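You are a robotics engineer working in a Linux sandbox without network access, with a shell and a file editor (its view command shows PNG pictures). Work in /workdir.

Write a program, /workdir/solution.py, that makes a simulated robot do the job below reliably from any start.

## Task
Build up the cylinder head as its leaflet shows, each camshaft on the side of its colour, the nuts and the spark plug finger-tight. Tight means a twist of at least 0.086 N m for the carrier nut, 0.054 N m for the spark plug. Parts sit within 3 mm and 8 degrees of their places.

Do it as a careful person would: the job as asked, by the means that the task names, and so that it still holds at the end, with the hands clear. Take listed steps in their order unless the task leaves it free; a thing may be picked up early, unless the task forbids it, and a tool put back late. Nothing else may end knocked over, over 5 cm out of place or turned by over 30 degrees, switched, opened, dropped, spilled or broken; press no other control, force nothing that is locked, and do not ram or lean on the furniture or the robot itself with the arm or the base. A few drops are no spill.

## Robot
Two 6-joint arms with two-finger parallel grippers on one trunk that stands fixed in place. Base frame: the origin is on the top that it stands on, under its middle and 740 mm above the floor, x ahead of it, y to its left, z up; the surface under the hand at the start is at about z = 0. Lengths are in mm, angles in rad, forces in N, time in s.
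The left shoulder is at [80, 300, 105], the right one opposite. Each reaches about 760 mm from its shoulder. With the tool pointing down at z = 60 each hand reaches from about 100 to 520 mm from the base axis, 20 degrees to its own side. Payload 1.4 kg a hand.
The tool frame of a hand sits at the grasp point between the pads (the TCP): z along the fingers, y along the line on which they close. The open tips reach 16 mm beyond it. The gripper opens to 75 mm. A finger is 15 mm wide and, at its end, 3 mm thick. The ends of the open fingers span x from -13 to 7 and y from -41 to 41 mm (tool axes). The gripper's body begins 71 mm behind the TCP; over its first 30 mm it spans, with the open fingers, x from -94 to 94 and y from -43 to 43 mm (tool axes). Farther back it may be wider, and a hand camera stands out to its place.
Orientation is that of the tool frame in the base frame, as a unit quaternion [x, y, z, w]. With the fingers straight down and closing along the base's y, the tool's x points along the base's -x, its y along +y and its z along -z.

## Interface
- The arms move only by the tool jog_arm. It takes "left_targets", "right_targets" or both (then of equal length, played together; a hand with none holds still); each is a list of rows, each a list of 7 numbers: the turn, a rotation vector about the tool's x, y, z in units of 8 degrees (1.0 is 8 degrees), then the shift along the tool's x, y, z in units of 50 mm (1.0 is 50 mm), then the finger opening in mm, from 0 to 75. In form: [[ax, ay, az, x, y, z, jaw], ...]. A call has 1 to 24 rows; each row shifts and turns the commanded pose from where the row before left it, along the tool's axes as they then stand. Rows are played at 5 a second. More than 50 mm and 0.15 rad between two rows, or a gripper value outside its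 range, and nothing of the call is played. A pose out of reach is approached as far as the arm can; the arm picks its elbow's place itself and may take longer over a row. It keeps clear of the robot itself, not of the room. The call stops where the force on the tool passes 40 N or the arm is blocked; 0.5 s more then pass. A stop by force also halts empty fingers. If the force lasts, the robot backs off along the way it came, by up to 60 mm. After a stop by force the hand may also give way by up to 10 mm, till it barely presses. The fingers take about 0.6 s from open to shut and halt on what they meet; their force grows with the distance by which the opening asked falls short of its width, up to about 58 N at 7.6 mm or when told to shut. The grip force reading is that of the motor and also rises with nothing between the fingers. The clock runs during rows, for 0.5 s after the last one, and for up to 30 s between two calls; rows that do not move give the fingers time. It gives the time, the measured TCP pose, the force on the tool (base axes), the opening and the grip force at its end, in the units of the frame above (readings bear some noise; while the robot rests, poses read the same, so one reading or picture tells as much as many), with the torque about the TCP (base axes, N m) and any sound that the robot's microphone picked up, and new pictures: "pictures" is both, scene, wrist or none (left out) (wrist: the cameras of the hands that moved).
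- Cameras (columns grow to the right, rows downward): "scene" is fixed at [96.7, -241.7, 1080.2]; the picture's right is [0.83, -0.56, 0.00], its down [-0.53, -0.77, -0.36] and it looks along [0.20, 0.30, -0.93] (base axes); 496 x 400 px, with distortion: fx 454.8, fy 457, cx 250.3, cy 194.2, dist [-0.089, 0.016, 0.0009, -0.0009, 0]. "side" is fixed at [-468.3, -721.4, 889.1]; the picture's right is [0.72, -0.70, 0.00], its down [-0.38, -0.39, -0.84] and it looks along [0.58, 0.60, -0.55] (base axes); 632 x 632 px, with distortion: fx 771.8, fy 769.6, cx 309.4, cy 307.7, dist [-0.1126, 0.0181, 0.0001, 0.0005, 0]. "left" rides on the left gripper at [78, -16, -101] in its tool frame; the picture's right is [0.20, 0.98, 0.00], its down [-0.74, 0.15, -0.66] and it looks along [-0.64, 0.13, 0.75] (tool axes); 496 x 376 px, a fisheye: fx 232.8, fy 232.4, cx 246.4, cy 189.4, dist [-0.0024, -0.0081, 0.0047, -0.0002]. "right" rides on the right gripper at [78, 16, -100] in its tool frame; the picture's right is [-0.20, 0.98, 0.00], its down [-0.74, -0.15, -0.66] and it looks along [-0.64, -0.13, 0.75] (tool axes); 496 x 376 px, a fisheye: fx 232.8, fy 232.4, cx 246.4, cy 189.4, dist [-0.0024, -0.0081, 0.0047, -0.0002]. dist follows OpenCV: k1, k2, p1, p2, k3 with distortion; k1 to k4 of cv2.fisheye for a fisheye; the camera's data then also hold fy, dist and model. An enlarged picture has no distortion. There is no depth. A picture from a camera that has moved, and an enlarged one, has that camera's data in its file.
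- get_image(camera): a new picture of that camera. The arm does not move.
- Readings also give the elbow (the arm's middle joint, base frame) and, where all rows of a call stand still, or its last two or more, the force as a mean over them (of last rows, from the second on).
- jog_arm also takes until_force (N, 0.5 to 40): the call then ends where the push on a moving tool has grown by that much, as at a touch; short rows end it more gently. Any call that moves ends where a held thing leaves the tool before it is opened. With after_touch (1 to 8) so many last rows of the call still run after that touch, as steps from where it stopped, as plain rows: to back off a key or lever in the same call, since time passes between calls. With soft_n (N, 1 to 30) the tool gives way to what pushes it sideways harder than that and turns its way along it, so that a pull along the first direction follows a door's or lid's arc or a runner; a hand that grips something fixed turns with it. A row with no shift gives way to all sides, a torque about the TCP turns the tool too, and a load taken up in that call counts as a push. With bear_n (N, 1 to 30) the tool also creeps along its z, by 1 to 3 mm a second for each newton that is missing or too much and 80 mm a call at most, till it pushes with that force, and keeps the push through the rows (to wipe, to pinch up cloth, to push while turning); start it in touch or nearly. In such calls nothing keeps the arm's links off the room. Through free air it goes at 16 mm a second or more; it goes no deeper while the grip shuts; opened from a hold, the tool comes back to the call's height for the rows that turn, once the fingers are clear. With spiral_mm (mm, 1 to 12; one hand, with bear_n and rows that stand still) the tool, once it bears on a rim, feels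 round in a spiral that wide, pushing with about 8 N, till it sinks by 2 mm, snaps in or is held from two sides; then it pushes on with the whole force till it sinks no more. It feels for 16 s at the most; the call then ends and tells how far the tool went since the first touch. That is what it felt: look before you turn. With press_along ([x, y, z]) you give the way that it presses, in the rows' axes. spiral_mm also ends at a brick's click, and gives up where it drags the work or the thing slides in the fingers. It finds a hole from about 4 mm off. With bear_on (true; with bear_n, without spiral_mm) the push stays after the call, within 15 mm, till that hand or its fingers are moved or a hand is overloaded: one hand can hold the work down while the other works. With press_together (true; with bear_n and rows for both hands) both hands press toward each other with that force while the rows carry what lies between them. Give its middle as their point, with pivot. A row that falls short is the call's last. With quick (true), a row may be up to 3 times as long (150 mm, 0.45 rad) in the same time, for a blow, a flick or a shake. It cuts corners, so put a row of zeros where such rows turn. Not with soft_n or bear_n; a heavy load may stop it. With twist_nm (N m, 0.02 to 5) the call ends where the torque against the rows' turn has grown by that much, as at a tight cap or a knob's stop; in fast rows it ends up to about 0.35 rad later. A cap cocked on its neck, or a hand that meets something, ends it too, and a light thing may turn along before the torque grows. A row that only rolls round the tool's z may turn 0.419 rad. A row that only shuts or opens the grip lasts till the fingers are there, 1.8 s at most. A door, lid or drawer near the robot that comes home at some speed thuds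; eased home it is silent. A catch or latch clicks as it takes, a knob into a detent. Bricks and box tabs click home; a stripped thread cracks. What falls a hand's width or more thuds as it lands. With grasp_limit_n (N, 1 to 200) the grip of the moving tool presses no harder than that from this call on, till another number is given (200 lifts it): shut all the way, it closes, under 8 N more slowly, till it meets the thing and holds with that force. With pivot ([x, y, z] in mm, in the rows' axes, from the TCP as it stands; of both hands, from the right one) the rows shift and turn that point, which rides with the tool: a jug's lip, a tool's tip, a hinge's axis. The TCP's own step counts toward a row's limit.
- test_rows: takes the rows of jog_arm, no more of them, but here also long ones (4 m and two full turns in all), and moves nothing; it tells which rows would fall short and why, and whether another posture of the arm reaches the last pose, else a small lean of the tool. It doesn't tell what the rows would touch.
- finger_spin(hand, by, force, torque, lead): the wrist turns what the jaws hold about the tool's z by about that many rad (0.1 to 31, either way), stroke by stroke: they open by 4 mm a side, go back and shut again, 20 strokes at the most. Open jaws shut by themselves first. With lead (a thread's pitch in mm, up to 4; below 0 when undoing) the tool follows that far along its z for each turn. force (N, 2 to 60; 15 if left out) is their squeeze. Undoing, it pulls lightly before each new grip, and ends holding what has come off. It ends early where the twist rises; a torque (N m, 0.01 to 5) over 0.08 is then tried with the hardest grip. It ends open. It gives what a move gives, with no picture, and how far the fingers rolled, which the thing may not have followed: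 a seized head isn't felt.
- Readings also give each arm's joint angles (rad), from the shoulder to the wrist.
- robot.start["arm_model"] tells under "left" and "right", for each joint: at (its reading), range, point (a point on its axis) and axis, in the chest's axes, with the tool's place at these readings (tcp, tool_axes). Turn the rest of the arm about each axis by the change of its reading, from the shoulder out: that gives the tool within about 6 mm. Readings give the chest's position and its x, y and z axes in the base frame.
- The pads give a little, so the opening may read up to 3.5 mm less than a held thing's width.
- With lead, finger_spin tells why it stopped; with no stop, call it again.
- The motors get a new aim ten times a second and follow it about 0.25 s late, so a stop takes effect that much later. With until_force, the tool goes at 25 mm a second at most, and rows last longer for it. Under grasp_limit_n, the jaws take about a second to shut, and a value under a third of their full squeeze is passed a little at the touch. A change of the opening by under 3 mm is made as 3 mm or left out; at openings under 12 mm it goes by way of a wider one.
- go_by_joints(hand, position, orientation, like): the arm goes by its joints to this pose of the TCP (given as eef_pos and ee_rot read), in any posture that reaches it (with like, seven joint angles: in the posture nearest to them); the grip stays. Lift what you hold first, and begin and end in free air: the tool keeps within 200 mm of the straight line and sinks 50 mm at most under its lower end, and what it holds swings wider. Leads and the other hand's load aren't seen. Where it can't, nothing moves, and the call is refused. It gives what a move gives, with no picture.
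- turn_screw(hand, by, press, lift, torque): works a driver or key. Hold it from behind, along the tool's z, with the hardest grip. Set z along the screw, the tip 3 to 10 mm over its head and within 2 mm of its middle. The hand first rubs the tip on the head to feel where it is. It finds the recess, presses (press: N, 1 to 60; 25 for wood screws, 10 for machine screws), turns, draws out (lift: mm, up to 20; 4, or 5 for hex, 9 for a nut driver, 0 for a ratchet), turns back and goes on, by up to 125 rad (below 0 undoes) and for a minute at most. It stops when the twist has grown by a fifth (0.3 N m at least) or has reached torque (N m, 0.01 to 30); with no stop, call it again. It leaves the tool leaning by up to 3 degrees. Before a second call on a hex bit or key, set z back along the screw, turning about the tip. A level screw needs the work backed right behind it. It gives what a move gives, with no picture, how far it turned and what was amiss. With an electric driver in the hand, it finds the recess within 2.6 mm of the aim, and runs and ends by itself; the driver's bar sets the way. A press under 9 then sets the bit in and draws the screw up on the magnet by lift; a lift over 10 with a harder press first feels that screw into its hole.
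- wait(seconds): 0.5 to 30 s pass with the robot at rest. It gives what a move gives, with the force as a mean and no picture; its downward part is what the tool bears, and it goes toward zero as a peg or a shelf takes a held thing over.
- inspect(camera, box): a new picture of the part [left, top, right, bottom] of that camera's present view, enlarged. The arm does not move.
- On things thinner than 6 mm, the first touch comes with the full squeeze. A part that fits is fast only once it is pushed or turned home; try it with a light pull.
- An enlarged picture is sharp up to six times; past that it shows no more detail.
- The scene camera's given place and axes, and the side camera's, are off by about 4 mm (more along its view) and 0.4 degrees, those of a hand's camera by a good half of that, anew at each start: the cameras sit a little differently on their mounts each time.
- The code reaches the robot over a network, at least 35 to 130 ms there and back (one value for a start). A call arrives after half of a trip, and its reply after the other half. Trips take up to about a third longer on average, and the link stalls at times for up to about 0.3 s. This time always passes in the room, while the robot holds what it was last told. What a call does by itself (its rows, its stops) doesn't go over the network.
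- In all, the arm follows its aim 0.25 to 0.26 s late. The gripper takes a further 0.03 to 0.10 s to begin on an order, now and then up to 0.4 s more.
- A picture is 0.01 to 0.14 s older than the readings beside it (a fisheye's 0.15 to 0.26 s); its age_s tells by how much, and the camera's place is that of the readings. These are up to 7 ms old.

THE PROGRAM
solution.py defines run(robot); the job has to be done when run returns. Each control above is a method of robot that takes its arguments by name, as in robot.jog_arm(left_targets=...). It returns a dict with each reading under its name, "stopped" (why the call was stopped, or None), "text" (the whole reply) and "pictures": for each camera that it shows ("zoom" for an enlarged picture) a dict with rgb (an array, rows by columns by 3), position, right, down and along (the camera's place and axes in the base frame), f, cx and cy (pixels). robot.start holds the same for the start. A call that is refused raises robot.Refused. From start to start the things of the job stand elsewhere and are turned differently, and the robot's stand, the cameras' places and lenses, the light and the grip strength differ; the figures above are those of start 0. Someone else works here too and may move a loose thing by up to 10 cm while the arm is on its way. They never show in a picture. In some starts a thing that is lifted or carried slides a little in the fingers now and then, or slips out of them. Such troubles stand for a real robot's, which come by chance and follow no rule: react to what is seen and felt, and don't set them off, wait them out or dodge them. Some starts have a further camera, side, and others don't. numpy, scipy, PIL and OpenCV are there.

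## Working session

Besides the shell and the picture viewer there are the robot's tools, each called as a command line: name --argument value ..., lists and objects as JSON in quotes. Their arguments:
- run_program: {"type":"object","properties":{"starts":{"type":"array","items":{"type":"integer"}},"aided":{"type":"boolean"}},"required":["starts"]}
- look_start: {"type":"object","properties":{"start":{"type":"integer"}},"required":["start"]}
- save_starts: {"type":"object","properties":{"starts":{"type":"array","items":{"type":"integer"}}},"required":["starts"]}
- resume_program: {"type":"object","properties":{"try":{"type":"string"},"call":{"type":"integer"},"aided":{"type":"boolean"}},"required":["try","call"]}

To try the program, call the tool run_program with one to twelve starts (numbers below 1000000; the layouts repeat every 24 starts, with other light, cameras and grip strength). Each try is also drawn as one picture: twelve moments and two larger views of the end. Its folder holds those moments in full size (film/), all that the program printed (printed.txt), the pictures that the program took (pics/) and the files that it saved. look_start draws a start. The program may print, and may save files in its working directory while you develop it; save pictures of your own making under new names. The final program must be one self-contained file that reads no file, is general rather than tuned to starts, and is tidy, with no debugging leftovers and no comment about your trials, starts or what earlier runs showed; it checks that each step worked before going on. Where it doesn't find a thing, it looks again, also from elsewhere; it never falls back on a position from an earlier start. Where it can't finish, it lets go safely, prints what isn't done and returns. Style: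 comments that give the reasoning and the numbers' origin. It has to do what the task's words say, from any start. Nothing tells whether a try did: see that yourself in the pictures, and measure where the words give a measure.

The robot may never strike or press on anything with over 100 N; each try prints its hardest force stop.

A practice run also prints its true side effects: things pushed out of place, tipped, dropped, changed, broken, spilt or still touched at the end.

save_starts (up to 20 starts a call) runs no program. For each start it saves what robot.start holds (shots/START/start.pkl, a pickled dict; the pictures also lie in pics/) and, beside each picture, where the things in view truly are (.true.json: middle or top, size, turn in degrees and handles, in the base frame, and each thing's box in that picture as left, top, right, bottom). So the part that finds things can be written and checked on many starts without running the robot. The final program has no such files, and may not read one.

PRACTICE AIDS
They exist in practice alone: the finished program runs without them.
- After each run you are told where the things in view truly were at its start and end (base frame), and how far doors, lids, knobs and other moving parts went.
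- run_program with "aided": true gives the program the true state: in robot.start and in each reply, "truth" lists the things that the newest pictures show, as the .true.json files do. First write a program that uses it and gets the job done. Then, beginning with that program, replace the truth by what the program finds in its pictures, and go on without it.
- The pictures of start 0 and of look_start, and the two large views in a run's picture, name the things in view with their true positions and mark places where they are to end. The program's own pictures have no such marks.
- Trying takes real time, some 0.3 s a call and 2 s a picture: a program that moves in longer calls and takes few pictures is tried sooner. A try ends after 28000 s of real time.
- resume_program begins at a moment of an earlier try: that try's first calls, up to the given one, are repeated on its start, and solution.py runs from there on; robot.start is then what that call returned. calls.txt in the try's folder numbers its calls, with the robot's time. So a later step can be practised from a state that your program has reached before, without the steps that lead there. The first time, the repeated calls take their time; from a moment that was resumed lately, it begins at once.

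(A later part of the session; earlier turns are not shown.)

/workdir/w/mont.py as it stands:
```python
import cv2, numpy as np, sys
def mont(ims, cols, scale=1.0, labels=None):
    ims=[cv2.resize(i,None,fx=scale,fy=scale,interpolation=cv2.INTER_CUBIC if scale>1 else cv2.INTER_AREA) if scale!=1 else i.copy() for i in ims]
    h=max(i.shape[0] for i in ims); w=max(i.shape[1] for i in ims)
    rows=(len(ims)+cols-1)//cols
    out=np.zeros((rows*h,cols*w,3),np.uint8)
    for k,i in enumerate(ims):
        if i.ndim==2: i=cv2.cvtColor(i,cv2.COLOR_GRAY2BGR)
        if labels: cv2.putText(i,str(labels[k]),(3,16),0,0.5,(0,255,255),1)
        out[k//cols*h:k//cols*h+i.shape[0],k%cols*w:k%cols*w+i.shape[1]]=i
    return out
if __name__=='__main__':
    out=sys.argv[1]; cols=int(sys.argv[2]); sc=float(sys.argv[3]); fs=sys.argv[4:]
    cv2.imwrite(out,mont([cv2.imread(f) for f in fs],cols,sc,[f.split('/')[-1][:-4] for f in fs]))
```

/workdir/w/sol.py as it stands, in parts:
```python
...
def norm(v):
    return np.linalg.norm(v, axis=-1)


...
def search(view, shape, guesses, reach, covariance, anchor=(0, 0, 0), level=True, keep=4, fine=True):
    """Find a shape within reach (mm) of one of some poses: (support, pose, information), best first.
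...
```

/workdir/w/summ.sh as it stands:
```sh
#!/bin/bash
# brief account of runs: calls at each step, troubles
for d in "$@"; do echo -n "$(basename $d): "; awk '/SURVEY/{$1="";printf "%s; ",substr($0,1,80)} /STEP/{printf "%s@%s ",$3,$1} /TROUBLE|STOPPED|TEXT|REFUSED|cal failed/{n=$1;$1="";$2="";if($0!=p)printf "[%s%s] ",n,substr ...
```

run_program --starts '[1,2,3,4,5,6,8,10,11,12,14,21]' --aided true

```text
start 1: the program ran to its end; ended at 2412 s after 1247 calls; force stops 0; side effects: none; picture: runs/038_start1/film.png
truly, at the start (base frame, mm): blue inlet camshaft middle [439.0, 273.0, 34.0], turned -92.0 degrees; red exhaust camshaft middle [355.0, 276.0, 34.0], turned -92.0 degrees; bucket tappet middle [511.0, 327.0, 11.0], turned 85.0 degrees; bucket tappet middle [388.0, 384.0, 11.0], turned -6.0 degrees; bucket tappet middle [158.0, 44.0, 11.0], turned -123.0 degrees; bucket tappet middle [232.0, 30.0, 11.0], turned 144.0 degrees; dowel pin middle [503.0, -171.0, 12.0], turned -22.0 degrees; cam carrier middle [352.0, -60.0, 9.0], turned -104.0 degrees; dowel pin middle [209.0, 75.0, 12.0], turned -25.0 degrees; cam carrier middle [578.0, -214.0, 9.0], turned -100.0 degrees; carrier nut middle [120.0, -155.0, 6.0], turned -93.0 degrees; carrier nut middle [321.0, -202.0, 6.0], turned 37.0 degrees; carrier nut middle [494.0, 11.0, 6.0], turned 157.0 degrees; carrier nut middle [175.0, 250.0, 6.0], turned -19.0 degrees; spark plug middle [484.0, -130.0, 48.0], turned -91.0 degrees; large golden gear middle [377.0, -285.0, 19.0], turned -90.0 degrees
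truly, at the end (base frame, mm): blue inlet camshaft middle [403.0, 89.0, 98.0], turned -90.0 degrees; red exhaust camshaft middle [326.0, 89.0, 98.0], turned -90.0 degrees; bucket tappet middle [327.0, 61.0, 73.0], turned 40.0 degrees; bucket tappet middle [327.0, 99.0, 73.0], turned -85.0 degrees; bucket tappet middle [403.0, 99.0, 73.0], turned -137.0 degrees; bucket tappet middle [403.0, 61.0, 73.0], turned -52.0 degrees; dowel pin middle [365.0, 132.0, 99.0], turned -22.0 degrees; cam carrier middle [365.0, 28.0, 107.0], turned -90.0 degrees; dowel pin middle [365.0, 28.0, 99.0], turned 65.0 degrees; cam carrier middle [365.0, 132.0, 107.0], turned 90.0 degrees; carrier nut middle [304.0, 28.0, 122.0], turned 3.0 degrees; carrier nut middle [426.0, 132.0, 122.0], turned 124.0 degrees; carrier nut middle [426.0, 28.0, 122.0], turned -116.0 degrees; carrier nut middle [304.0, 132.0, 122.0], turned -56.0 degrees; spark plug middle [365.0, 80.0, 99.0], turned -31.0 degrees
END ok 15 calls 1247 real 1582 cpu 146

start 2: the program ran to its end; ended at 2276 s after 1098 calls; force stops 0; side effects: none; picture: runs/038_start2/film.png
truly, at the start (base frame, mm): blue inlet camshaft middle [353.0, 529.0, 34.0], turned -92.0 degrees; red exhaust camshaft middle [269.0, 532.0, 34.0], turned -92.0 degrees; bucket tappet middle [446.0, 319.0, 11.0], turned 4.0 degrees; bucket tappet middle [199.0, 478.0, 11.0], turned -165.0 degrees; bucket tappet middle [158.0, 535.0, 11.0], turned -59.0 degrees; bucket tappet middle [435.0, 543.0, 11.0], turned -24.0 degrees; dowel pin middle [333.0, 407.0, 22.0], turned -141.0 degrees; cam carrier middle [161.0, 372.0, 9.0], turned 173.0 degrees; dowel pin middle [442.0, 205.0, 12.0], turned -92.0 degrees; cam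 carrier middle [328.0, 233.0, 9.0], turned -90.0 degrees; carrier nut middle [189.0, 236.0, 6.0], turned -136.0 degrees; carrier nut middle [311.0, 95.0, 6.0], turned 51.0 degrees; carrier nut middle [269.0, 156.0, 6.0], turned -64.0 degrees; carrier nut middle [184.0, 95.0, 6.0], turned -34.0 degrees; spark plug middle [402.0, 88.0, 48.0], turned -111.0 degrees; gearbox mainshaft middle [315.0, -250.0, 104.0], turned -90.0 degrees
truly, at the end (base frame, mm): blue inlet camshaft middle [352.0, 339.0, 98.0], turned -90.0 degrees; red exhaust camshaft middle [276.0, 339.0, 98.0], turned -90.0 degrees; bucket tappet middle [353.0, 311.0, 73.0], turned 109.0 degrees; bucket tappet middle [353.0, 349.0, 73.0], turned 44.0 degrees; bucket tappet middle [276.0, 311.0, 73.0], turned -165.0 degrees; bucket tappet middle [277.0, 349.0, 73.0], turned -84.0 degrees; dowel pin middle [315.0, 382.0, 99.0], turned 24.0 degrees; cam carrier middle [315.0, 382.0, 107.0], turned 90.0 degrees; dowel pin middle [315.0, 278.0, 99.0], turned -77.0 degrees; cam carrier middle [315.0, 279.0, 107.0], turned -90.0 degrees; carrier nut middle [254.0, 382.0, 122.0], turned -26.0 degrees; carrier nut middle [376.0, 382.0, 122.0], turned 124.0 degrees; carrier nut middle [376.0, 278.0, 122.0], turned 80.0 degrees; carrier nut middle [254.0, 278.0, 122.0], turned 94.0 degrees; spark plug middle [315.0, 330.0, 99.0], turned -14.0 degrees; end cover middle [245.0, -610.0, 14.0], turned -90.0 degrees
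END ok 15 calls 1098 real 1480 cpu 135

start 3: the program ran to its end; ended at 2399 s after 1284 calls; force stops 0; side effects: none; picture: runs/038_start3/film.png
truly, at the start (base frame, mm): blue inlet camshaft middle [503.0, 256.0, 34.0], turned -93.0 degrees; red exhaust camshaft middle [420.0, 260.0, 34.0], turned -93.0 degrees; bucket tappet middle [203.0, 308.0, 11.0], turned -31.0 degrees; bucket tappet middle [163.0, 31.0, 11.0], turned -132.0 degrees; bucket tappet middle [124.0, 155.0, 11.0], turned 88.0 degrees; bucket tappet middle [245.0, 180.0, 11.0], turned 91.0 degrees; dowel pin middle [354.0, -58.0, 12.0], turned -30.0 degrees; cam carrier middle [241.0, 29.0, 9.0], turned 25.0 degrees; dowel pin middle [379.0, -183.0, 12.0], turned 134.0 degrees; cam carrier middle [352.0, -124.0, 9.0], turned 72.0 degrees; carrier nut middle [218.0, -120.0, 6.0], turned 82.0 degrees; carrier nut middle [409.0, -41.0, 6.0], turned 83.0 degrees; carrier nut middle [117.0, -109.0, 6.0], turned 81.0 degrees; carrier nut middle [248.0, -170.0, 6.0], turned 20.0 degrees; spark plug middle [477.0, -133.0, 48.0], turned -110.0 degrees; large golden gear middle [377.0, -285.0, 19.0], turned -90.0 degrees
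truly, at the end (base frame, mm): blue inlet camshaft middle [403.0, 88.0, 98.0], turned -90.0 degrees; red exhaust camshaft middle [328.0, 89.0, 98.0], turned -90.0 degrees; bucket tappet middle [327.0, 100.0, 73.0], turned -152.0 degrees; bucket tappet middle [403.0, 99.0, 73.0], turned -161.0 degrees; bucket tappet middle [327.0, 61.0, 73.0], turned 178.0 degrees; bucket tappet middle [403.0, 61.0, 73.0], turned 107.0 degrees; dowel pin middle [365.0, 28.0, 99.0], turned -1.0 degrees; cam carrier middle [365.0, 27.0, 107.0], turned 90.0 degrees; dowel pin middle [365.0, 132.0, 99.0], turned 150.0 degrees; cam carrier middle [365.0, 132.0, 107.0], turned 90.0 degrees; carrier nut middle [304.0, 132.0, 122.0], turned 124.0 degrees; carrier nut middle [426.0, 28.0, 122.0], turned 63.0 degrees; carrier nut middle [304.0, 28.0, 122.0], turned 169.0 degrees; carrier nut middle [426.0, 132.0, 122.0], turned 112.0 degrees; spark plug middle [365.0, 80.0, 99.0], turned -30.0 degrees
END ok 15 calls 1284 real 1583 cpu 136

start 4: the program ran to its end; ended at 2757 s after 1430 calls; force stops 0; side effects: none; picture: runs/038_start4/film.png
truly, at the start (base frame, mm): blue inlet camshaft middle [510.0, 280.0, 34.0], turned -90.0 degrees; red exhaust camshaft middle [189.0, 2.0, 18.0], turned -176.0 degrees; bucket tappet middle [239.0, 286.0, 11.0], turned -106.0 degrees; bucket tappet middle [122.0, 140.0, 11.0], turned -95.0 degrees; bucket tappet middle [241.0, 195.0, 11.0], turned 108.0 degrees; bucket tappet middle [162.0, 277.0, 11.0], turned -129.0 degrees; dowel pin middle [372.0, -184.0, 12.0], turned 7.0 degrees; cam carrier middle [291.0, -101.0, 9.0], turned -125.0 degrees; dowel pin middle [520.0, 157.0, 12.0], turned -54.0 degrees;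 cam carrier middle [500.0, 18.0, 9.0], turned -18.0 degrees; carrier nut middle [537.0, -213.0, 6.0], turned 51.0 degrees; carrier nut middle [532.0, -126.0, 6.0], turned 19.0 degrees; carrier nut middle [345.0, 194.0, 6.0], turned -3.0 degrees; carrier nut middle [188.0, -115.0, 6.0], turned 138.0 degrees; spark plug middle [459.0, -168.0, 48.0], turned -94.0 degrees; large golden gear middle [377.0, -285.0, 19.0], turned -90.0 degrees
truly, at the end (base frame, mm): blue inlet camshaft middle [404.0, 88.0, 98.0], turned -90.0 degrees; red exhaust camshaft middle [326.0, 87.0, 98.0], turned -90.0 degrees; bucket tappet middle [403.0, 100.0, 73.0], turned 178.0 degrees; bucket tappet middle [326.0, 61.0, 73.0], turned -19.0 degrees; bucket tappet middle [403.0, 61.0, 73.0], turned 168.0 degrees; bucket tappet middle [327.0, 99.0, 73.0], turned 95.0 degrees; cam carrier middle [365.0, 28.0, 107.0], turned -90.0 degrees; dowel pin middle [365.0, 28.0, 99.0], turned -10.0 degrees; cam carrier middle [365.0, 132.0, 107.0], turned 90.0 degrees; carrier nut middle [304.0, 28.0, 122.0], turned 139.0 degrees; carrier nut middle [426.0, 132.0, 122.0], turned 54.0 degrees; carrier nut middle [426.0, 28.0, 122.0], turned -11.0 degrees; carrier nut middle [304.0, 132.0, 122.0], turned -115.0 degrees; spark plug middle [365.0, 80.0, 99.0], turned -35.0 degrees
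END ok 15 calls 1430 real 1814 cpu 192

start 5: the program ran to its end; ended at 1355 s after 633 calls; force stops 0; side effects: none; picture: runs/038_start5/film.png
truly, at the start (base frame, mm): blue inlet camshaft middle [400.0, 419.0, 34.0], turned -91.0 degrees; red exhaust camshaft middle [180.0, 300.0, 18.0], turned -97.0 degrees; bucket tappet middle [213.0, 415.0, 11.0], turned -138.0 degrees; bucket tappet middle [476.0, 492.0, 11.0], turned 79.0 degrees; bucket tappet middle [453.0, 163.0, 11.0], turned -118.0 degrees; bucket tappet middle [242.0, 472.0, 11.0], turned 172.0 degrees; dowel pin middle [470.0, 318.0, 12.0], turned 66.0 degrees; cam carrier middle [215.0, 77.0, 9.0], turned -85.0 degrees; dowel pin middle [151.0, 203.0, 12.0], turned 153.0 degrees; cam carrier middle [46.0, 130.0, 9.0], turned 55.0 degrees; carrier nut middle [458.0, 94.0, 6.0], turned 88.0 degrees; carrier nut middle [394.0, 87.0, 6.0], turned 30.0 degrees; carrier nut middle [178.0, 159.0, 6.0], turned -13.0 degrees; carrier nut middle [340.0, 47.0, 6.0], turned 35.0 degrees; spark plug middle [459.0, -29.0, 48.0], turned -97.0 degrees; bronze bush middle [405.0, -238.0, 20.0], turned -90.0 degrees
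truly, at the end (base frame, mm): blue inlet camshaft middle [352.0, 237.0, 98.0], turned -90.0 degrees; red exhaust camshaft middle [208.0, 288.0, 18.0], turned -109.0 degrees; bucket tappet middle [353.0, 249.0, 73.0], turned 102.0 degrees; bucket tappet middle [277.0, 249.0, 73.0], turned -12.0 degrees; bucket tappet middle [352.0, 211.0, 73.0], turned -45.0 degrees; bucket tappet middle [276.0, 211.0, 73.0], turned 97.0 degrees; dowel pin middle [315.0, 282.0, 99.0], turned 96.0 degrees; cam carrier middle [215.0, 77.0, 9.0], turned -85.0 degrees; dowel pin middle [315.0, 178.0, 99.0], turned -102.0 degrees; cam carrier middle [46.0, 130.0, 9.0], turned 55.0 degrees; carrier nut middle [458.0, 94.0, 6.0], turned 88.0 degrees; carrier nut middle [394.0, 87.0, 6.0], turned 30.0 degrees; carrier nut middle [178.0, 159.0, 6.0], turned -13.0 degrees; carrier nut middle [340.0, 47.0, 6.0], turned 35.0 degrees; spark plug middle [315.0, 230.0, 99.0], turned -17.0 degrees; end cover middle [245.0, -710.0, 14.0], turned -90.0 degrees
END FAIL a camshaft could not be fitted (no hand can take the camshaft where it lies) 8 calls 633 real 1393 cpu 380

start 6: the program ran to its end; ended at 3225 s after 1598 calls; force stops 0; side effects: none; picture: runs/038_start6/film.png
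truly, at the start (base frame, mm): blue inlet camshaft middle [433.0, 279.0, 34.0], turned -91.0 degrees; red exhaust camshaft middle [235.0, 288.0, 18.0], turned 104.0 degrees; bucket tappet middle [502.0, 213.0, 11.0], turned 17.0 degrees; bucket tappet middle [499.0, 155.0, 11.0], turned 86.0 degrees; bucket tappet middle [289.0, 336.0, 11.0], turned -21.0 degrees; bucket tappet middle [287.0, 237.0, 11.0], turned 110.0 degrees; dowel pin middle [252.0, -210.0, 12.0], turned 133.0 degrees; cam carrier middle [192.0, 114.0, 9.0], turned -121.0 degrees; dowel pin middle [342.0, -134.0, 12.0], turned -127.0 degrees; cam carrier middle [279.0, -94.0, 9.0], turned 11.0 degrees; carrier nut middle [347.0, -41.0, 6.0], turned 18.0 degrees; carrier nut middle [136.0, -95.0, 6.0], turned 103.0 degrees; carrier nut middle [495.0, 45.0, 6.0], turned 97.0 degrees; carrier nut middle [453.0, -64.0, 6.0], turned -127.0 degrees; spark plug middle [513.0, -126.0, 48.0], turned -87.0 degrees; large golden gear middle [377.0, -285.0, 19.0], turned -90.0 degrees
truly, at the end (base frame, mm): blue inlet camshaft middle [402.0, 87.0, 98.0], turned -90.0 degrees; red exhaust camshaft middle [326.0, 88.0, 98.0], turned -90.0 degrees; bucket tappet middle [403.0, 99.0, 73.0], turned -57.0 degrees; bucket tappet middle [403.0, 61.0, 73.0], turned 86.0 degrees; bucket tappet middle [327.0, 99.0, 73.0], turned -65.0 degrees; bucket tappet middle [327.0, 61.0, 73.0], turned 155.0 degrees; cam carrier middle [365.0, 132.0, 107.0], turned -90.0 degrees; dowel pin middle [365.0, 28.0, 99.0], turned -97.0 degrees; cam carrier middle [365.0, 29.0, 107.0], turned 90.0 degrees; carrier nut middle [304.0, 132.0, 122.0], turned 64.0 degrees; carrier nut middle [304.0, 28.0, 122.0], turned 173.0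 degrees; carrier nut middle [426.0, 28.0, 122.0], turned -176.0 degrees; carrier nut middle [426.0, 132.0, 122.0], turned -176.0 degrees; spark plug middle [365.0, 80.0, 99.0], turned -31.0 degrees
END ok 15 calls 1598 real 2122 cpu 301

start 8: the program ran to its end; ended at 2267 s after 1146 calls; force stops 0; side effects: none; picture: runs/038_start8/film.png
truly, at the start (base frame, mm): blue inlet camshaft middle [408.0, 583.0, 34.0], turned -91.0 degrees; red exhaust camshaft middle [142.0, 580.0, 18.0], turned -123.0 degrees; bucket tappet middle [129.0, 415.0, 11.0], turned -154.0 degrees; bucket tappet middle [532.0, 572.0, 11.0], turned 158.0 degrees; bucket tappet middle [486.0, 642.0, 11.0], turned 162.0 degrees; bucket tappet middle [248.0, 385.0, 11.0], turned 170.0 degrees; dowel pin middle [267.0, 134.0, 12.0], turned 27.0 degrees; cam carrier middle [384.0, 229.0, 9.0], turned 112.0 degrees; dowel pin middle [414.0, 477.0, 12.0], turned 97.0 degrees; cam carrier middle [161.0, 182.0, 9.0], turned 156.0 degrees; carrier nut middle [568.0, 97.0, 6.0], turned 92.0 degrees; carrier nut middle [536.0, 148.0, 6.0], turned -67.0 degrees; carrier nut middle [423.0, 139.0, 6.0], turned 51.0 degrees; carrier nut middle [243.0, 283.0, 6.0], turned -54.0 degrees; spark plug middle [487.0, 142.0, 48.0], turned -90.0 degrees; gearbox mainshaft middle [365.0, -200.0, 104.0], turned -90.0 degrees
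truly, at the end (base frame, mm): blue inlet camshaft middle [402.0, 389.0, 98.0], turned -90.0 degrees; red exhaust camshaft middle [326.0, 389.0, 98.0], turned -90.0 degrees; bucket tappet middle [327.0, 361.0, 73.0], turned 176.0 degrees; bucket tappet middle [403.0, 399.0, 73.0], turned 83.0 degrees; bucket tappet middle [327.0, 399.0, 73.0], turned -167.0 degrees; bucket tappet middle [403.0, 361.0, 73.0], turned -56.0 degrees; dowel pin middle [365.0, 432.0, 99.0], turned 72.0 degrees; cam carrier middle [365.0, 328.0, 107.0], turned 90.0 degrees; dowel pin middle [365.0, 328.0, 99.0], turned 143.0 degrees; cam carrier middle [365.0, 432.0, 107.0], turned -90.0 degrees; carrier nut middle [304.0, 328.0, 122.0], turned 178.0 degrees; carrier nut middle [426.0, 432.0, 122.0], turned -25.0 degrees; carrier nut middle [304.0, 432.0, 122.0], turned 72.0 degrees; carrier nut middle [426.0, 328.0, 122.0], turned 69.0 degrees; spark plug middle [365.0, 380.0, 99.0], turned 14.0 degrees
END ok 15 calls 1146 real 1538 cpu 145

start 10: the program ran to its end; ended at 3000 s after 1716 calls; force stops 0; side effects: none; picture: runs/038_start10/film.png
truly, at the start (base frame, mm): blue inlet camshaft middle [466.0, 593.0, 34.0], turned -83.0 degrees; red exhaust camshaft middle [238.0, 290.0, 18.0], turned 94.0 degrees; bucket tappet middle [287.0, 535.0, 11.0], turned -47.0 degrees; bucket tappet middle [264.0, 592.0, 11.0], turned -84.0 degrees; bucket tappet middle [218.0, 656.0, 11.0], turned -81.0 degrees; bucket tappet middle [201.0, 451.0, 11.0], turned 170.0 degrees; dowel pin middle [381.0, 155.0, 12.0], turned 125.0 degrees; cam carrier middle [114.0, 456.0, 9.0], turned 34.0 degrees; dowel pin middle [416.0, 127.0, 12.0], turned 113.0 degrees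; cam carrier middle [172.0, 169.0, 9.0], turned -7.0 degrees; carrier nut middle [514.0, 382.0, 6.0], turned -135.0 degrees; carrier nut middle [488.0, 459.0, 6.0], turned -153.0 degrees; carrier nut middle [294.0, 163.0, 6.0], turned -38.0 degrees; carrier nut middle [442.0, 180.0, 6.0], turned -39.0 degrees; spark plug middle [490.0, 202.0, 48.0], turned -91.0 degrees; gearbox mainshaft middle [365.0, -200.0, 104.0], turned -90.0 degrees
truly, at the end (base frame, mm): blue inlet camshaft middle [402.0, 389.0, 98.0], turned -90.0 degrees; red exhaust camshaft middle [326.0, 388.0, 98.0], turned -90.0 degrees; bucket tappet middle [403.0, 360.0, 73.0], turned -2.0 degrees; bucket tappet middle [327.0, 361.0, 73.0], turned 172.0 degrees; bucket tappet middle [327.0, 399.0, 73.0], turned -81.0 degrees; bucket tappet middle [403.0, 399.0, 73.0], turned 50.0 degrees; dowel pin middle [365.0, 328.0, 99.0], turned -160.0 degrees; cam carrier middle [365.0, 328.0, 107.0], turned -90.0 degrees; dowel pin middle [365.0, 432.0, 99.0], turned 144.0 degrees; cam carrier middle [243.0, 118.0, 16.0], turned 170.0 degrees; carrier nut middle [514.0, 382.0, 6.0], turned -135.0 degrees; carrier nut middle [488.0, 459.0, 6.0], turned -153.0 degrees; carrier nut middle [294.0, 163.0, 6.0], turned -38.0 degrees; carrier nut middle [442.0, 180.0, 6.0], turned -39.0 degrees; spark plug middle [365.0, 380.0, 99.0], turned 3.0 degrees
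END FAIL a carrier could not be fitted (the carrier is not where it was) 10 calls 1716 real 2468 cpu 864

start 11: the program ran to its end; ended at 2817 s after 1592 calls; force stops 0; side effects: none; picture: runs/038_start11/film.png
truly, at the start (base frame, mm): blue inlet camshaft middle [457.0, 310.0, 34.0], turned -88.0 degrees; red exhaust camshaft middle [373.0, 307.0, 34.0], turned -88.0 degrees; bucket tappet middle [275.0, 223.0, 11.0], turned 75.0 degrees; bucket tappet middle [384.0, -64.0, 11.0], turned 23.0 degrees; bucket tappet middle [157.0, 254.0, 11.0], turned -13.0 degrees; bucket tappet middle [195.0, 0.0, 11.0], turned -1.0 degrees; dowel pin middle [207.0, -81.0, 12.0], turned 60.0 degrees; cam carrier middle [285.0, -121.0, 9.0], turned -96.0 degrees; dowel pin middle [489.0, 71.0, 12.0], turned -125.0 degrees; cam carrier middle [152.0, 98.0, 9.0], turned 145.0 degrees; carrier nut middle [253.0, -28.0, 6.0], turned -61.0 degrees; carrier nut middle [511.0, -193.0, 6.0], turned 24.0 degrees; carrier nut middle [375.0, -188.0, 6.0], turned 84.0 degrees; carrier nut middle [391.0, -137.0, 6.0], turned -137.0 degrees; spark plug middle [458.0, -114.0, 48.0], turned -82.0 degrees; camshaft rest middle [415.0, 300.0, 16.0], turned -88.0 degrees
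truly, at the end (base frame, mm): blue inlet camshaft middle [403.0, 88.0, 98.0], turned -90.0 degrees; red exhaust camshaft middle [328.0, 89.0, 98.0], turned -90.0 degrees; bucket tappet middle [402.0, 99.0, 73.0], turned -16.0 degrees; bucket tappet middle [403.0, 61.0, 73.0], turned -68.0 degrees; bucket tappet middle [327.0, 100.0, 73.0], turned -149.0 degrees; bucket tappet middle [327.0, 61.0, 73.0], turned 29.0 degrees; dowel pin middle [365.0, 132.0, 99.0], turned 105.0 degrees; cam carrier middle [366.0, 28.0, 107.0], turned -90.0 degrees; dowel pin middle [365.0, 28.0, 99.0], turned -21.0 degrees; cam carrier middle [365.0, 132.0, 107.0], turned -90.0 degrees; carrier nut middle [304.0, 132.0, 122.0], turned 5.0 degrees; carrier nut middle [511.0, -193.0, 6.0], turned 24.0 degrees; carrier nut middle [403.0, -133.0, 6.0], turned 87.0 degrees; carrier nut middle [426.0, 28.0, 122.0], turned -115.0 degrees; spark plug middle [365.0, 80.0, 99.0], turned -14.0 degrees
END FAIL a nut could not be fitted (the right hand's camera does not make out the head) 13 calls 1592 real 2078 cpu 508

start 12: the program ran to its end; ended at 2476 s after 1278 calls; force stops 0; side effects: none; picture: runs/038_start12/film.png
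truly, at the start (base frame, mm): blue inlet camshaft middle [483.0, 610.0, 34.0], turned -91.0 degrees; red exhaust camshaft middle [399.0, 611.0, 34.0], turned -91.0 degrees; bucket tappet middle [125.0, 532.0, 11.0], turned 146.0 degrees; bucket tappet middle [502.0, 411.0, 11.0], turned 85.0 degrees; bucket tappet middle [83.0, 592.0, 11.0], turned -175.0 degrees; bucket tappet middle [132.0, 329.0, 11.0], turned -2.0 degrees; dowel pin middle [270.0, 177.0, 12.0], turned 102.0 degrees; cam carrier middle [345.0, 244.0, 9.0], turned -80.0 degrees; dowel pin middle [486.0, 308.0, 12.0], turned -15.0 degrees; cam carrier middle [211.0, 435.0, 9.0], turned -178.0 degrees; carrier nut middle [230.0, 295.0, 6.0], turned 154.0 degrees; carrier nut middle [453.0, 229.0, 6.0], turned 103.0 degrees; carrier nut middle [206.0, 245.0, 6.0], turned 41.0 degrees; carrier nut middle [521.0, 306.0, 6.0], turned -176.0 degrees; spark plug middle [429.0, 108.0, 48.0], turned -95.0 degrees; gearbox mainshaft middle [365.0, -200.0, 104.0], turned -90.0 degrees
truly, at the end (base frame, mm): blue inlet camshaft middle [402.0, 387.0, 98.0], turned -90.0 degrees; red exhaust camshaft middle [326.0, 388.0, 98.0], turned -90.0 degrees; bucket tappet middle [327.0, 361.0, 73.0], turned 146.0 degrees; bucket tappet middle [403.0, 361.0, 73.0], turned 160.0 degrees; bucket tappet middle [326.0, 399.0, 73.0], turned 81.0 degrees; bucket tappet middle [403.0, 399.0, 73.0], turned -46.0 degrees; dowel pin middle [365.0, 432.0, 99.0], turned 132.0 degrees; cam carrier middle [364.0, 328.0, 107.0], turned -90.0 degrees; dowel pin middle [365.0, 328.0, 99.0], turned 60.0 degrees; cam carrier middle [365.0, 431.0, 107.0], turned 90.0 degrees; carrier nut middle [304.0, 432.0, 122.0], turned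 -85.0 degrees; carrier nut middle [426.0, 432.0, 122.0], turned 169.0 degrees; carrier nut middle [304.0, 328.0, 122.0], turned 49.0 degrees; carrier nut middle [426.0, 328.0, 122.0], turned 169.0 degrees; spark plug middle [365.0, 380.0, 99.0], turned 0.0 degrees
END ok 15 calls 1278 real 1557 cpu 128

start 14: the program ran to its end; ended at 2374 s after 1223 calls; force stops 0; side effects: none; picture: runs/038_start14/film.png
truly, at the start (base frame, mm): blue inlet camshaft middle [479.0, 290.0, 34.0], turned -85.0 degrees; red exhaust camshaft middle [215.0, 167.0, 18.0], turned -160.0 degrees; bucket tappet middle [257.0, 341.0, 11.0], turned 47.0 degrees; bucket tappet middle [524.0, 80.0, 11.0], turned 171.0 degrees; bucket tappet middle [316.0, 299.0, 11.0], turned -76.0 degrees; bucket tappet middle [262.0, 251.0, 11.0], turned 137.0 degrees; dowel pin middle [494.0, 169.0, 12.0], turned -53.0 degrees; cam carrier middle [165.0, 33.0, 9.0], turned 86.0 degrees; dowel pin middle [258.0, -92.0, 12.0], turned 146.0 degrees; cam carrier middle [462.0, -210.0, 9.0], turned 98.0 degrees; carrier nut middle [158.0, -195.0, 6.0], turned -52.0 degrees; carrier nut middle [327.0, -57.0, 6.0], turned -141.0 degrees; carrier nut middle [306.0, -98.0, 6.0], turned 168.0 degrees; carrier nut middle [375.0, -43.0, 6.0], turned 114.0 degrees; spark plug middle [450.0, -131.0, 48.0], turned -110.0 degrees; large golden gear middle [377.0, -285.0, 19.0], turned -90.0 degrees
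truly, at the end (base frame, mm): blue inlet camshaft middle [402.0, 87.0, 98.0], turned -90.0 degrees; red exhaust camshaft middle [326.0, 89.0, 98.0], turned -90.0 degrees; bucket tappet middle [327.0, 100.0, 73.0], turned -28.0 degrees; bucket tappet middle [404.0, 61.0, 73.0], turned 157.0 degrees; bucket tappet middle [327.0, 61.0, 73.0], turned -121.0 degrees; bucket tappet middle [403.0, 99.0, 73.0], turned 123.0 degrees; dowel pin middle [365.0, 132.0, 99.0], turned -37.0 degrees; cam carrier middle [365.0, 27.0, 107.0], turned 90.0 degrees; dowel pin middle [365.0, 28.0, 99.0], turned -153.0 degrees; cam carrier middle [365.0, 132.0, 107.0], turned -90.0 degrees; carrier nut middle [304.0, 28.0, 122.0], turned 34.0 degrees; carrier nut middle [304.0, 132.0, 122.0], turned -116.0 degrees; carrier nut middle [426.0, 132.0, 122.0], turned -115.0 degrees; carrier nut middle [426.0, 28.0, 122.0], turned 113.0 degrees; spark plug middle [365.0, 80.0, 99.0], turned -30.0 degrees
END ok 15 calls 1223 real 1567 cpu 142

start 21: the program ran to its end; ended at 3144 s after 1614 calls; force stops 0; side effects: none; picture: runs/038_start21/film.png
truly, at the start (base frame, mm): blue inlet camshaft middle [442.0, 257.0, 34.0], turned -91.0 degrees; red exhaust camshaft middle [358.0, 259.0, 34.0], turned -91.0 degrees; bucket tappet middle [275.0, 210.0, 11.0], turned -5.0 degrees; bucket tappet middle [298.0, 269.0, 11.0], turned -54.0 degrees; bucket tappet middle [193.0, 77.0, 11.0], turned -95.0 degrees; bucket tappet middle [528.0, 92.0, 11.0], turned 93.0 degrees; dowel pin middle [602.0, -164.0, 12.0], turned 31.0 degrees; cam carrier middle [473.0, -8.0, 9.0], turned -25.0 degrees; dowel pin middle [130.0, -20.0, 12.0], turned -30.0 degrees; cam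 carrier middle [335.0, -112.0, 9.0], turned 60.0 degrees; carrier nut middle [536.0, -243.0, 6.0], turned -76.0 degrees; carrier nut middle [538.0, 36.0, 6.0], turned -79.0 degrees; carrier nut middle [79.0, -99.0, 6.0], turned 159.0 degrees; carrier nut middle [299.0, -181.0, 6.0], turned 15.0 degrees; spark plug middle [502.0, -192.0, 48.0], turned -93.0 degrees; large golden gear middle [377.0, -285.0, 19.0], turned -90.0 degrees
truly, at the end (base frame, mm): blue inlet camshaft middle [402.0, 87.0, 98.0], turned -90.0 degrees; red exhaust camshaft middle [327.0, 89.0, 98.0], turned -90.0 degrees; bucket tappet middle [403.0, 99.0, 73.0], turned -96.0 degrees; bucket tappet middle [327.0, 99.0, 73.0], turned -69.0 degrees; bucket tappet middle [327.0, 60.0, 73.0], turned -65.0 degrees; bucket tappet middle [403.0, 61.0, 73.0], turned 108.0 degrees; dowel pin middle [365.0, 132.0, 99.0], turned 75.0 degrees; cam carrier middle [365.0, 132.0, 107.0], turned -90.0 degrees; dowel pin middle [365.0, 28.0, 99.0], turned 46.0 degrees; cam carrier middle [365.0, 28.0, 107.0], turned 90.0 degrees; carrier nut middle [426.0, 132.0, 122.0], turned -23.0 degrees; carrier nut middle [426.0, 28.0, 122.0], turned 4.0 degrees; carrier nut middle [304.0, 28.0, 122.0], turned -130.0 degrees; carrier nut middle [304.0, 132.0, 122.0], turned 65.0 degrees; spark plug middle [365.0, 80.0, 99.0], turned -31.0 degrees
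END ok 15 calls 1614 real 1964 cpu 242
```

```bash
cd /workdir/w; ./summ.sh ../runs/038_* | sed -E 's/(tappet|dowel)@[0-9]+ //g; s/SURVEY//; s/\{[^}]*\}?//; s/^([^:]*:)[^;]*;/\1/' | cut -c1-900; grep -h gauge ../runs/038_*/log.txt | cut -c1-170
```

```text
038_start1: 0@61 1@91 2@121 3@170 4@233 5@389 6@426 [455  the fingers landed on something by the dow] 7@503 8@554 9@583 10@628 (relay) 11@715 12@867 13@984 14@1110  FINAL  END ok
038_start10: 0@71 1@111 2@143 3@176 4@210 5@355 6@389 7@423 8@463 9@506 [519  stopped in row 7 (left hand): the held thi] [519  the left arm was stopped: stopped in row 7] [528  the carrier is not where it was] 10@575 [591  no hand can take the carrier where it lies] +++[641  the carrier is not where it was] +++++++++++++++++++++++++ FINAL  END FAIL a carrier could not be fitted (the carrier is not where it was)
038_start11: 0@67 1@103 2@133 3@161 4@200 5@366 6@395 7@427 8@468 9@505 10@598 11@641 12@788 13@909 [912  the nut is not where it was] [941  the right hand's camera does not make out ] ++++++++++++++++++++++++++++ FINAL  END FAIL a nut could not be fitted (the right hand's camera does not make out the head)
038_start12: 0@37 1@69 [80  left hand out of reach, approached as far ] [80  the fingers landed on something by the tap] [81  left hand out of reach, approached as far ] [83  left hand out of reach, approached as far ] (relay) 2@174 3@236 4@304 5@525 [542  the fingers landed on something by the dow] 6@599 7@632 8@698 9@732 10@766 11@809 12@919 13@1032 14@1154  FINAL  END ok
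038_start14: 0@59 1@112 2@143 3@181 4@223 5@385 6@426 7@456 8@499 9@558 10@601 (relay) 11@683 12@830 13@949 14@1083  FINAL  END ok
038_start2: 0@79 1@111 2@142 3@185 4@222 5@360 6@402 7@441 8@490 9@522 10@559 11@598 12@719 13@846 14@967  FINAL  END ok
038_start21: 0@101 1@141 2@180 3@215 4@247 [267  the head is not made out] 5@428 6@459 [467  the dowel is not where it was] [496  the fingers landed on something by the dow] [500  the dowel is not where it was] [530  the fingers landed on something by the dow] [534  the dowel is not where it was] 7@611 [632  stopped in row 7 (left hand): the held thi] [632  the left arm was stopped: stopped in row 7] (relay) 8@728 9@759 [767  the carrier is not where it was] 10@819 +[872  the fingers landed on something by the car] [876  the carrier is not where it was] (relay) 11@999 12@1148 13@1276 [1442  the nut did not screw home] [1451  stopped in row 16 (left hand): the held th] [1451  the left arm was stopped: stopped in row 1] [1468  the nut did not screw home] 14@1484  FINAL  END ok
038_start3: 0@62 1@105 2@139 3@179 4@229 5@400 6@433 7@470 8@518 9@560 10@594 11@639 [710  the head is not made out] 12@854 13@1015 14@1139  FINAL  END ok
038_start4: 0@64 1@107 2@146 3@185 4@222 5@427 6@473 7@524 8@558 (relay) (relay) 9@684 [698  the fingers landed on something by the car] [712  the carrier is not where it was] 10@764 [777  the fingers landed on something by the car] 11@844 12@1022 13@1140 14@1285  FINAL  END ok
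038_start5: 0@77 1@119 2@153 3@196 4@242 5@381 6@412 7@444 (relay) 8@512 [513  the left arm has no clear way] +++++(relay) [533  stopped in row 8 (left hand): the held thi] [533  the left arm was stopped: stopped in row 8] [546  no hand can take the camshaft where it lie] +++++++++++++ FINAL  END FAIL a camshaft could not be fitted (no hand can take the camshaft where it lies)
038_start6: 0@107 1@151 2@187 3@223 4@257 5@427 6@468 7@549 8@619 (relay) (relay) (relay) [723  stopped in row 12 (left hand): the held th] [723  the left arm was stopped: stopped in row 1] [743  stopped in row 6 (left hand): the held thi] [743  the left arm was stopped: stopped in row 6] (relay) (relay) (relay) 9@879 10@922 11@987 12@1132 13@1265 [1293  the nut did not go in] +14@1433  FINAL  END ok
038_start8: 0@53 1@102 2@141 3@180 4@217 5@364 6@391 7@438 8@469 9@522 10@559 11@605 12@717 13@819 14@937 [946  the nut is not where it was] +[1115  the nut did not screw home]  FINAL  END ok
255    gauge 0.70 [0.27 0.6 -0.75] | T [-7. 1. 111.] off [1.4 -0.2 1. ] tilt 3/1 | T [-7. 1. 111.] off [1.2 -0.6 1.5] tilt 3/1
231    gauge 2.17 [0.04 0.58 -0.82] | T [-8. 1. 111.] off [0.5 -0.3 -0.3] tilt 2/2 | T [-8. 1. 111.] off [0.4 -1.5 1.5] tilt 2/2
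225    gauge -1.70 [0.68 0.3 -0.67] | T [-5. 6. 111.] off [-0.8 -0.5 2.7] tilt 2/2 | T [-5. 6. 111.] off [0.3 0.1 1.5] tilt 2/2
329    gauge 1.61 [0.03 0.58 -0.82] | T [-9. 3. 111.] off [-0.4 1.7 0.2] tilt 3/2 | T [-9. 3. 111.] off [-0.5 0.8 1.5] tilt 3/2
245    gauge -1.17 [0.6 0.47 -0.64] | T [-6. 5. 111.] off [-1. -0.4 2.2] tilt 1/1 | T [-6. 5. 111.] off [-0.3 0.1 1.5] tilt 1/1
243    gauge 0.13 [0.13 0.46 -0.88] | T [-12.91 13.87 111. ] off [-4.9 12.2 1.4] tilt 3/2 | T [-12.91 13.87 111. ] off [-4.9 12.2 1.5] tilt 3/2
272    gauge 2.25 [0.24 0.6 -0.77] | T [-6. 2. 111.] off [1.7 0.9 -0.2] tilt 3/1 | T [-6. 2. 111.] off [1.1 -0.5 1.5] tilt 3/1
254    gauge -1.43 [0.65 0.51 -0.56] | T [-8. 5. 111.] off [-1.8 -0.9 2.3] tilt 2/2 | T [-8. 5. 111.] off [-0.9 -0.2 1.5] tilt 2/2
249    gauge 0.87 [0.25 0.62 -0.75] | T [-7. 2. 111.] off [0.8 0. 0.9] tilt 2/1 | T [-7. 2. 111.] off [0.6 -0.5 1.5] tilt 2/1
266    gauge 0.99 [0.38 0.54 -0.75] | T [-2.2 -6.68 111. ] off [3.8 -11.3 0.8] tilt 3/2 | T [-2.2 -6.68 111. ] off [3.4 -11.8 1.5] tilt 3/2
284    gauge 1.43 [0.26 0.62 -0.74] | T [-8. 5. 111.] off [0.7 0.1 0.4] tilt 3/1 | T [-8. 5. 111.] off [0.3 -0.8 1.5] tilt 3/1
238    gauge 1.46 [0.04 0.57 -0.82] | T [-8. 0. 111.] off [-0.2 1.2 0.3] tilt 2/1 | T [-8. 0. 111.] off [-0.2 0.4 1.5] tilt 2/1
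```

```bash
cd /workdir/w; cat lg.sh; ./lg.sh 038_start10 506 660 'head|loose|best|    z |aim|SNAP' | cut -c1-170 | head -70
```

```text
#!/bin/bash
# lg.sh run from to [exclude regex]
awk -v a=$2 -v b=$3 '$1>=a && $1<=b' /workdir/runs/$1/log.txt | grep -v -E "${4:-loose|resid|  head|SNAP|best|turn }" | sed -E 's/ +/ /g' | cut -c1-${W:-150}
506 part 0.61 [-0.57 0.88 -0.81] [0.09 1.14 0.07] | T [-39. 8. 98.] off [-0.5 -0.7 0. ] tilt 3/2
506 confirm camshaft [-0.51 -0.3 -0.05] 1.95
506 STEP 9 carrier
507 fetch carrier [163. 157. 9.] left grasp 0 0.61 2.66
511 part 0.72 [-2.66 -1.76 -0.24] [-0.02 0.02 -0.14] | T [-193. -211. 9.] off [0.5 -0.6 0.6] tilt 0/0
513 part 0.68 [0.12 -0.37 -0.21] [-0.06 -0.03 0.01] | T [-193. -211. 9.] off [0.4 -0.2 0.6] tilt 0/0
515 grasp [-0.55 -0.4 0.34] gap 16.70 50.80
516 load [0. -5.35 -5.22 5.47 0. 0. ]
517 held 0.71 0.63 16.70 [0.43 0.02 0.26 -0.27 0.01 -0.19] | T [-193. -211. 26.] off [0. -1.5 0. ] tilt 0/0
517 deliver seat 2.06 0.00 0.04
519 STOPPED stopped in row 7 (left hand): the held thing left the tool; the commanded pose is now the measured one
519 TROUBLE the left arm was stopped: stopped in row 7 (left hand): the held thing left the tool; the commanded pose is now the measured one
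524 fetch carrier [106. 439. 9.] left grasp 1 0.73 4.02
528 part 0.00 [-23.42 2.14 -0. ] [0. -0. 2.93] | T [-243. 143. 9.] off [28.7 68. 0.1] tilt 0/0
528 TROUBLE the carrier is not where it was
533 look left [134. 446. 11.] 54.72
533 found carrier [112. 508. 9.] 0.84
534 fetch carrier [112. 508. 9.] left grasp 1 0.69 3.99
537 part 0.67 [-0.67 1.33 1.53] [-0.01 -0.11 0.24] | T [-243. 143. 9.] off [-0.4 -0.2 -1.6] tilt 0/0
539 part 0.75 [0.11 0.38 -0. ] [-0.14 -0.09 -0.23] | T [-243. 143. 9.] off [-0.5 -0.6 -0. ] tilt 0/0
542 grasp [0.1 0.26 -0.17] gap 16.70 51.00
543 load [0. -3.46 -11.77 4.4 0. 0. ]
544 held 0.84 0.51 16.70 [0.25 0.03 0.44 0.37 -0.17 0.48] | T [-244. 140. 25.] off [-0.5 -0. 0.5] tilt 1/0
544 deliver seat 3.15 0.00 0.04
549 held 0.75 0.77 16.70 [0.13 -0.13 -0.13 0.29 0.06 -0.06] | T [2. -51. 163.] off [0.5 0.3 -0.4] tilt 0/0
562 dip 26.50 [0.39 0. 28.35] | T [1. -52. 135.] off [0.4 0.1 -0.3] tilt 1/1
571 unload [-3.52 -8.17 -4.68 2.75 -1.01 -0.37] [1.66 1.18 -0.06 1.18 -0.6 -0.22]
573 risen [-0.35 -0.06 19.8 ]
575 part 0.75 [-0.98 -0.43 0.28] [-0.22 0.14 -0.05] | T [0. -52. 107.] off [0.9 0.3 -1. ] tilt 0/0
575 confirm carrier [0.02 -0.17 0.1 ] 0.13
575 STEP 10 carrier
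579 look left [134. 526. 11.] 15.73
583 look left [154. 206. 11.] 5.93
587 look left [314. 512. 11.] 4.87
591 look left [474. 126. 11.] 3.45
591 found carrier [436. 379. 9.] 0.55
591 TROUBLE no hand can take the carrier where it lies
592 TROUBLE no hand can take the carrier where it lies
597 look left [486. 408. 11.] 42.29
597 found carrier [558. 522. 9.] 0.52
597 TROUBLE no hand can take the carrier where it lies
598 TROUBLE no hand can take the carrier where it lies
604 look left [488. 526. 11.] 42.71
608 look left [587. 647. 10.] 8.89
612 look left [493. 427. 11.] 6.68
616 look left [234. 586. 11.] 3.68
620 look left [334. 186. 11.] 3.47
624 look left [587. 647. 10.] 3.42
636 found carrier [237. 112. 9.] 0.37
637 fetch carrier [237. 112. 9.] left grasp 1 2.01 4.05
641 part 0.57 [-5.6 -12.59 0.55] [-0.02 -0.01 -0.52] | T [-122. -262. 16.] off [1. 4.9 6.9] tilt 174/0
641 TROUBLE the carrier is not where it was
646 look left [234. 126. 11.] 56.27
650 look left [134. 86. 11.] 10.17
654 look left [314. 100. 11.] 9.34
658 look left [354. 100. 11.] 3.72
```

```bash
cd /workdir/runs/038_start10; ls dbg | awk -F_ '$1>=620 && $1<=660' | tr '\n' ' '; cd /workdir/w; python3 mont.py /tmp/m.png 3 0.8 ../runs/038_start10/dbg/0641_part.jpg ../runs/038_start10/dbg/0646_find.jpg ../runs/038_start10/dbg/0591_find.jpg
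```

```text
0620_find.jpg 0624_find.jpg 0641_part.jpg 0646_find.jpg 0650_find.jpg 0654_find.jpg 0658_find.jpg 
```

View /tmp/m.png

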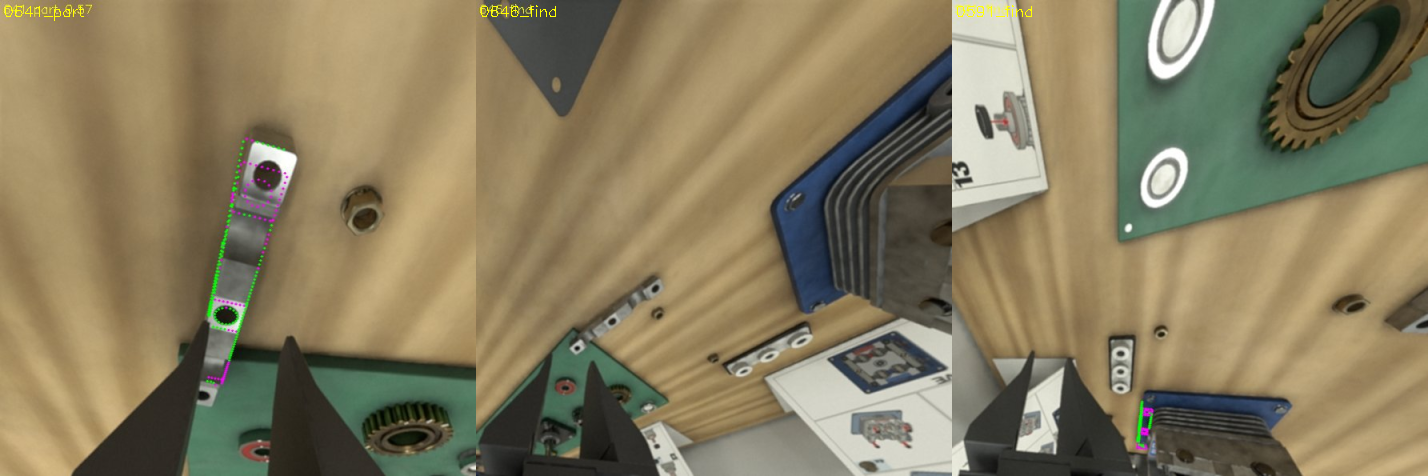

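```bash
cd /workdir/w; export W=135; echo == 5; ./lg.sh 038_start5 505 560 'head|loose|best|    z |aim|SNAP|load|risen|TROUBLE the left arm was' | cut -c1-170 | head -34;  echo == 21; ./lg.sh 038_start21 1425 1484 'head|loose|best|    z |aim|SNAP|load|risen|TROUBLE the left arm was' | head -50
```

```text
== 5
505 dip 4.00 [-0.65 0.71 4.26] | T [40.8 -3.68 102. ] off [3.7 -13.1 -0.4] tilt 1/1
509 TRUE blue [352.0, 237.0, 98.0] 3
512 part 0.59 [0.07 0.11 -0.79] [-0.06 0.36 0.12] | T [40.8 -4.68 98. ] off [3.3 -12.1 0.2] tilt 3/3
512 confirm camshaft [-0.53 -1.58 -0.22] 2.68
512 STEP 8 camshaft
513 fetch camshaft [176. 313. 18.] left grasp 0 0.78 2.33
513 TROUBLE the left arm has no clear way
515 fetch camshaft [176. 313. 18.] left grasp 1 2.02 3.63
518 part 0.58 [-0.35 -1.9 -0.59] [-0.59 0.15 -0.26] | T [-131.2 58.32 18. ] off [3.8 -11.6 0.8] tilt 7/7
520 part 0.62 [0.7 -0.28 0.49] [-0.08 0.03 0.09] | T [-131.2 58.32 18. ] off [3. -11.3 0.3] tilt 7/7
524 grasp [-0.1 0.47 -0.19] gap 27.50 55.80
526 held 0.64 0.32 27.50 [-0.63 0.23 -0.13 0.11 0.05 -0.17] | T [-133.2 57.32 42. ] off [4.1 -11.9 0.6] tilt 7/7
527 deliver seat 1.42 0.00 -2.46
527 TROUBLE the left arm has no clear way
528 deliver seat 2.92 0.00 -2.46
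528 TROUBLE the left arm has no clear way
529 deliver seat 4.42 0.00 -2.46
529 TROUBLE the left arm has no clear way
530 deliver seat 5.92 0.00 -2.46
530 TROUBLE the left arm has no clear way
531 deliver seat 7.42 0.00 -2.46
531 TROUBLE the left arm has no clear way
531 deliver [396. 421. 34.] 1.23 0.00 -0.05
533 STOPPED stopped in row 8 (left hand): the held thing left the tool; the commanded pose is now the measured one
542 look left [171. 343. 11.] 52.83
542 found camshaft red [201. 299. 16.] 0.53
543 fetch camshaft [201. 299. 16.] left grasp 29 2.52 7.04
546 part 0.60 [3.3 0.81 2.59] [0.2 106.22 -0.45] | T [-103.2 46.32 18. ] off [3.1 -12.4 -0.5] tilt 107/106
546 TROUBLE no hand can take the camshaft where it lies
547 TROUBLE no hand can take the camshaft where it lies
553 look left [185. 324. 11.] 49.96
553 found camshaft red [203. 299. 17.] 0.58
554 fetch camshaft [203. 299. 17.] left grasp 29 2.21 6.73
558 part 0.60 [1.77 0.93 1.11] [0.12 106.58 -0.25] | T [-103.2 46.32 18. ] off [3.5 -12.1 -0.2] tilt 107/106
== 21
1429 turn 15 2.34 120.00 [-1.05 -3.03 0.47] M 0.11 gap 11.90
1433 turn 16 1.93 120.00 [-0.78 -1.41 -0.41] M 0.09 gap 11.90
1438 turn 17 1.51 120.00 [-0.86 -0.87 1.37] M 0.53 gap 12.40
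1442 part 0.92 [-0.39 -1.11 0.75] [-0.08 0.05 8.85] | T [61. 52. 122.] off [0.4 1.1 -1.3] tilt 0/0
1442 confirm nut [-0.57 -0.15 2.57] 0.09
1442 TROUBLE the nut did not screw home
1443 tighten left grasp 2 5.88 120.00
1451 STOPPED stopped in row 16 (left hand): the held thing left the tool; the commanded pose is now the measured one
1455 tighten left grasp 2 6.23 120.00
1463 turn 0 2.57 120.00 [-1.52 -4.13 1.5 ] M 0.56 gap 12.30
1468 part 0.86 [-1.45 -2.2 -0.55] [-0.11 -0.1 7.71] | T [61. 52. 122.] off [1.4 2.2 -1.1] tilt 0/0
1468 confirm nut [-1.8 -0.41 2.97] 0.15
1468 TROUBLE the nut did not screw home
1469 tighten left grasp 2 6.62 120.00
1480 turn 0 2.97 120.00 [-0.87 -2.84 -0.62] M 0.49 gap 12.30
1484 part 0.90 [-0.13 0.6 -1.6 ] [-0. 0.02 7.1 ] | T [61. 52. 122.] off [0.1 -0.6 -0.5] tilt 0/0
1484 confirm nut [-0.02 -0.03 0.5 ] 0.02
1484 STEP 14 nut
```

```bash
cd /workdir/w; cat > slips.py <<'EOF'
import sys,re,glob,collections,numpy as np
N=collections.Counter();E=collections.Counter()
for d in sys.argv[1:]:
    out=[];kind=None;fresh=False;g=0;k=0
    for l in open(d+'/log.txt'):
        w=l.split()
        if len(w)<2: continue
        if w[1]=='fetch': kind=w[2]
        if w[1]=='grasp': fresh=True;N[kind]+=1;g=int(w[0]);k+=1
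        if w[1]=='held':
            s,a=float(w[2]),float(w[3]);v=np.array(re.search(r'\[(.*?)\]',l)[1].split(),float)
            if s>a+0.1 and np.linalg.norm(v[:3])>(3.5 if fresh else 1.8): out.append(f"{k}:{kind[:4]}{'*' if fresh else ''}{v[2]:+.0f}");E[kind]+=1
            fresh=False
        if 'STOPPED' in l and 'held thing' in l: out.append(f"{k}:{kind[:4]}-OUT(+{int(w[0])-g},{w[5]})")
    if out: print(d.split('/')[-1],f'n={k}',' '.join(out))
print(N,E)
EOF
python3 slips.py ../runs/03[4-8]_*
```

```text
034_start12 n=11 10:cams*+8 10:cams+8 11:cams*+9
034_start13 n=9 5:tapp+3
034_start6 n=9 8:cams-OUT(+1,7)
035_start13 n=8 8:cams-OUT(+4,17)
036_start13 n=5 3:cams+3
036_start19 n=5 1:cams-OUT(+4,5) 2:cams-OUT(+4,4)
036_start6 n=6 4:cams-OUT(+4,7)
037_start8 n=15 5:spar*+3
038_start10 n=11 10:carr-OUT(+4,7)
038_start21 n=18 8:cams-OUT(+1,7) 17:nut-OUT(+156,16)
038_start5 n=10 10:cams-OUT(+9,8)
038_start6 n=23 12:cams-OUT(+4,12) 13:cams-OUT(+1,6)
Counter({'camshaft': 172, 'tappet': 132, 'nut': 71, 'carrier': 64, 'dowel': 63, 'spark': 31}) Counter({'camshaft': 4, 'tappet': 1, 'spark': 1})
```

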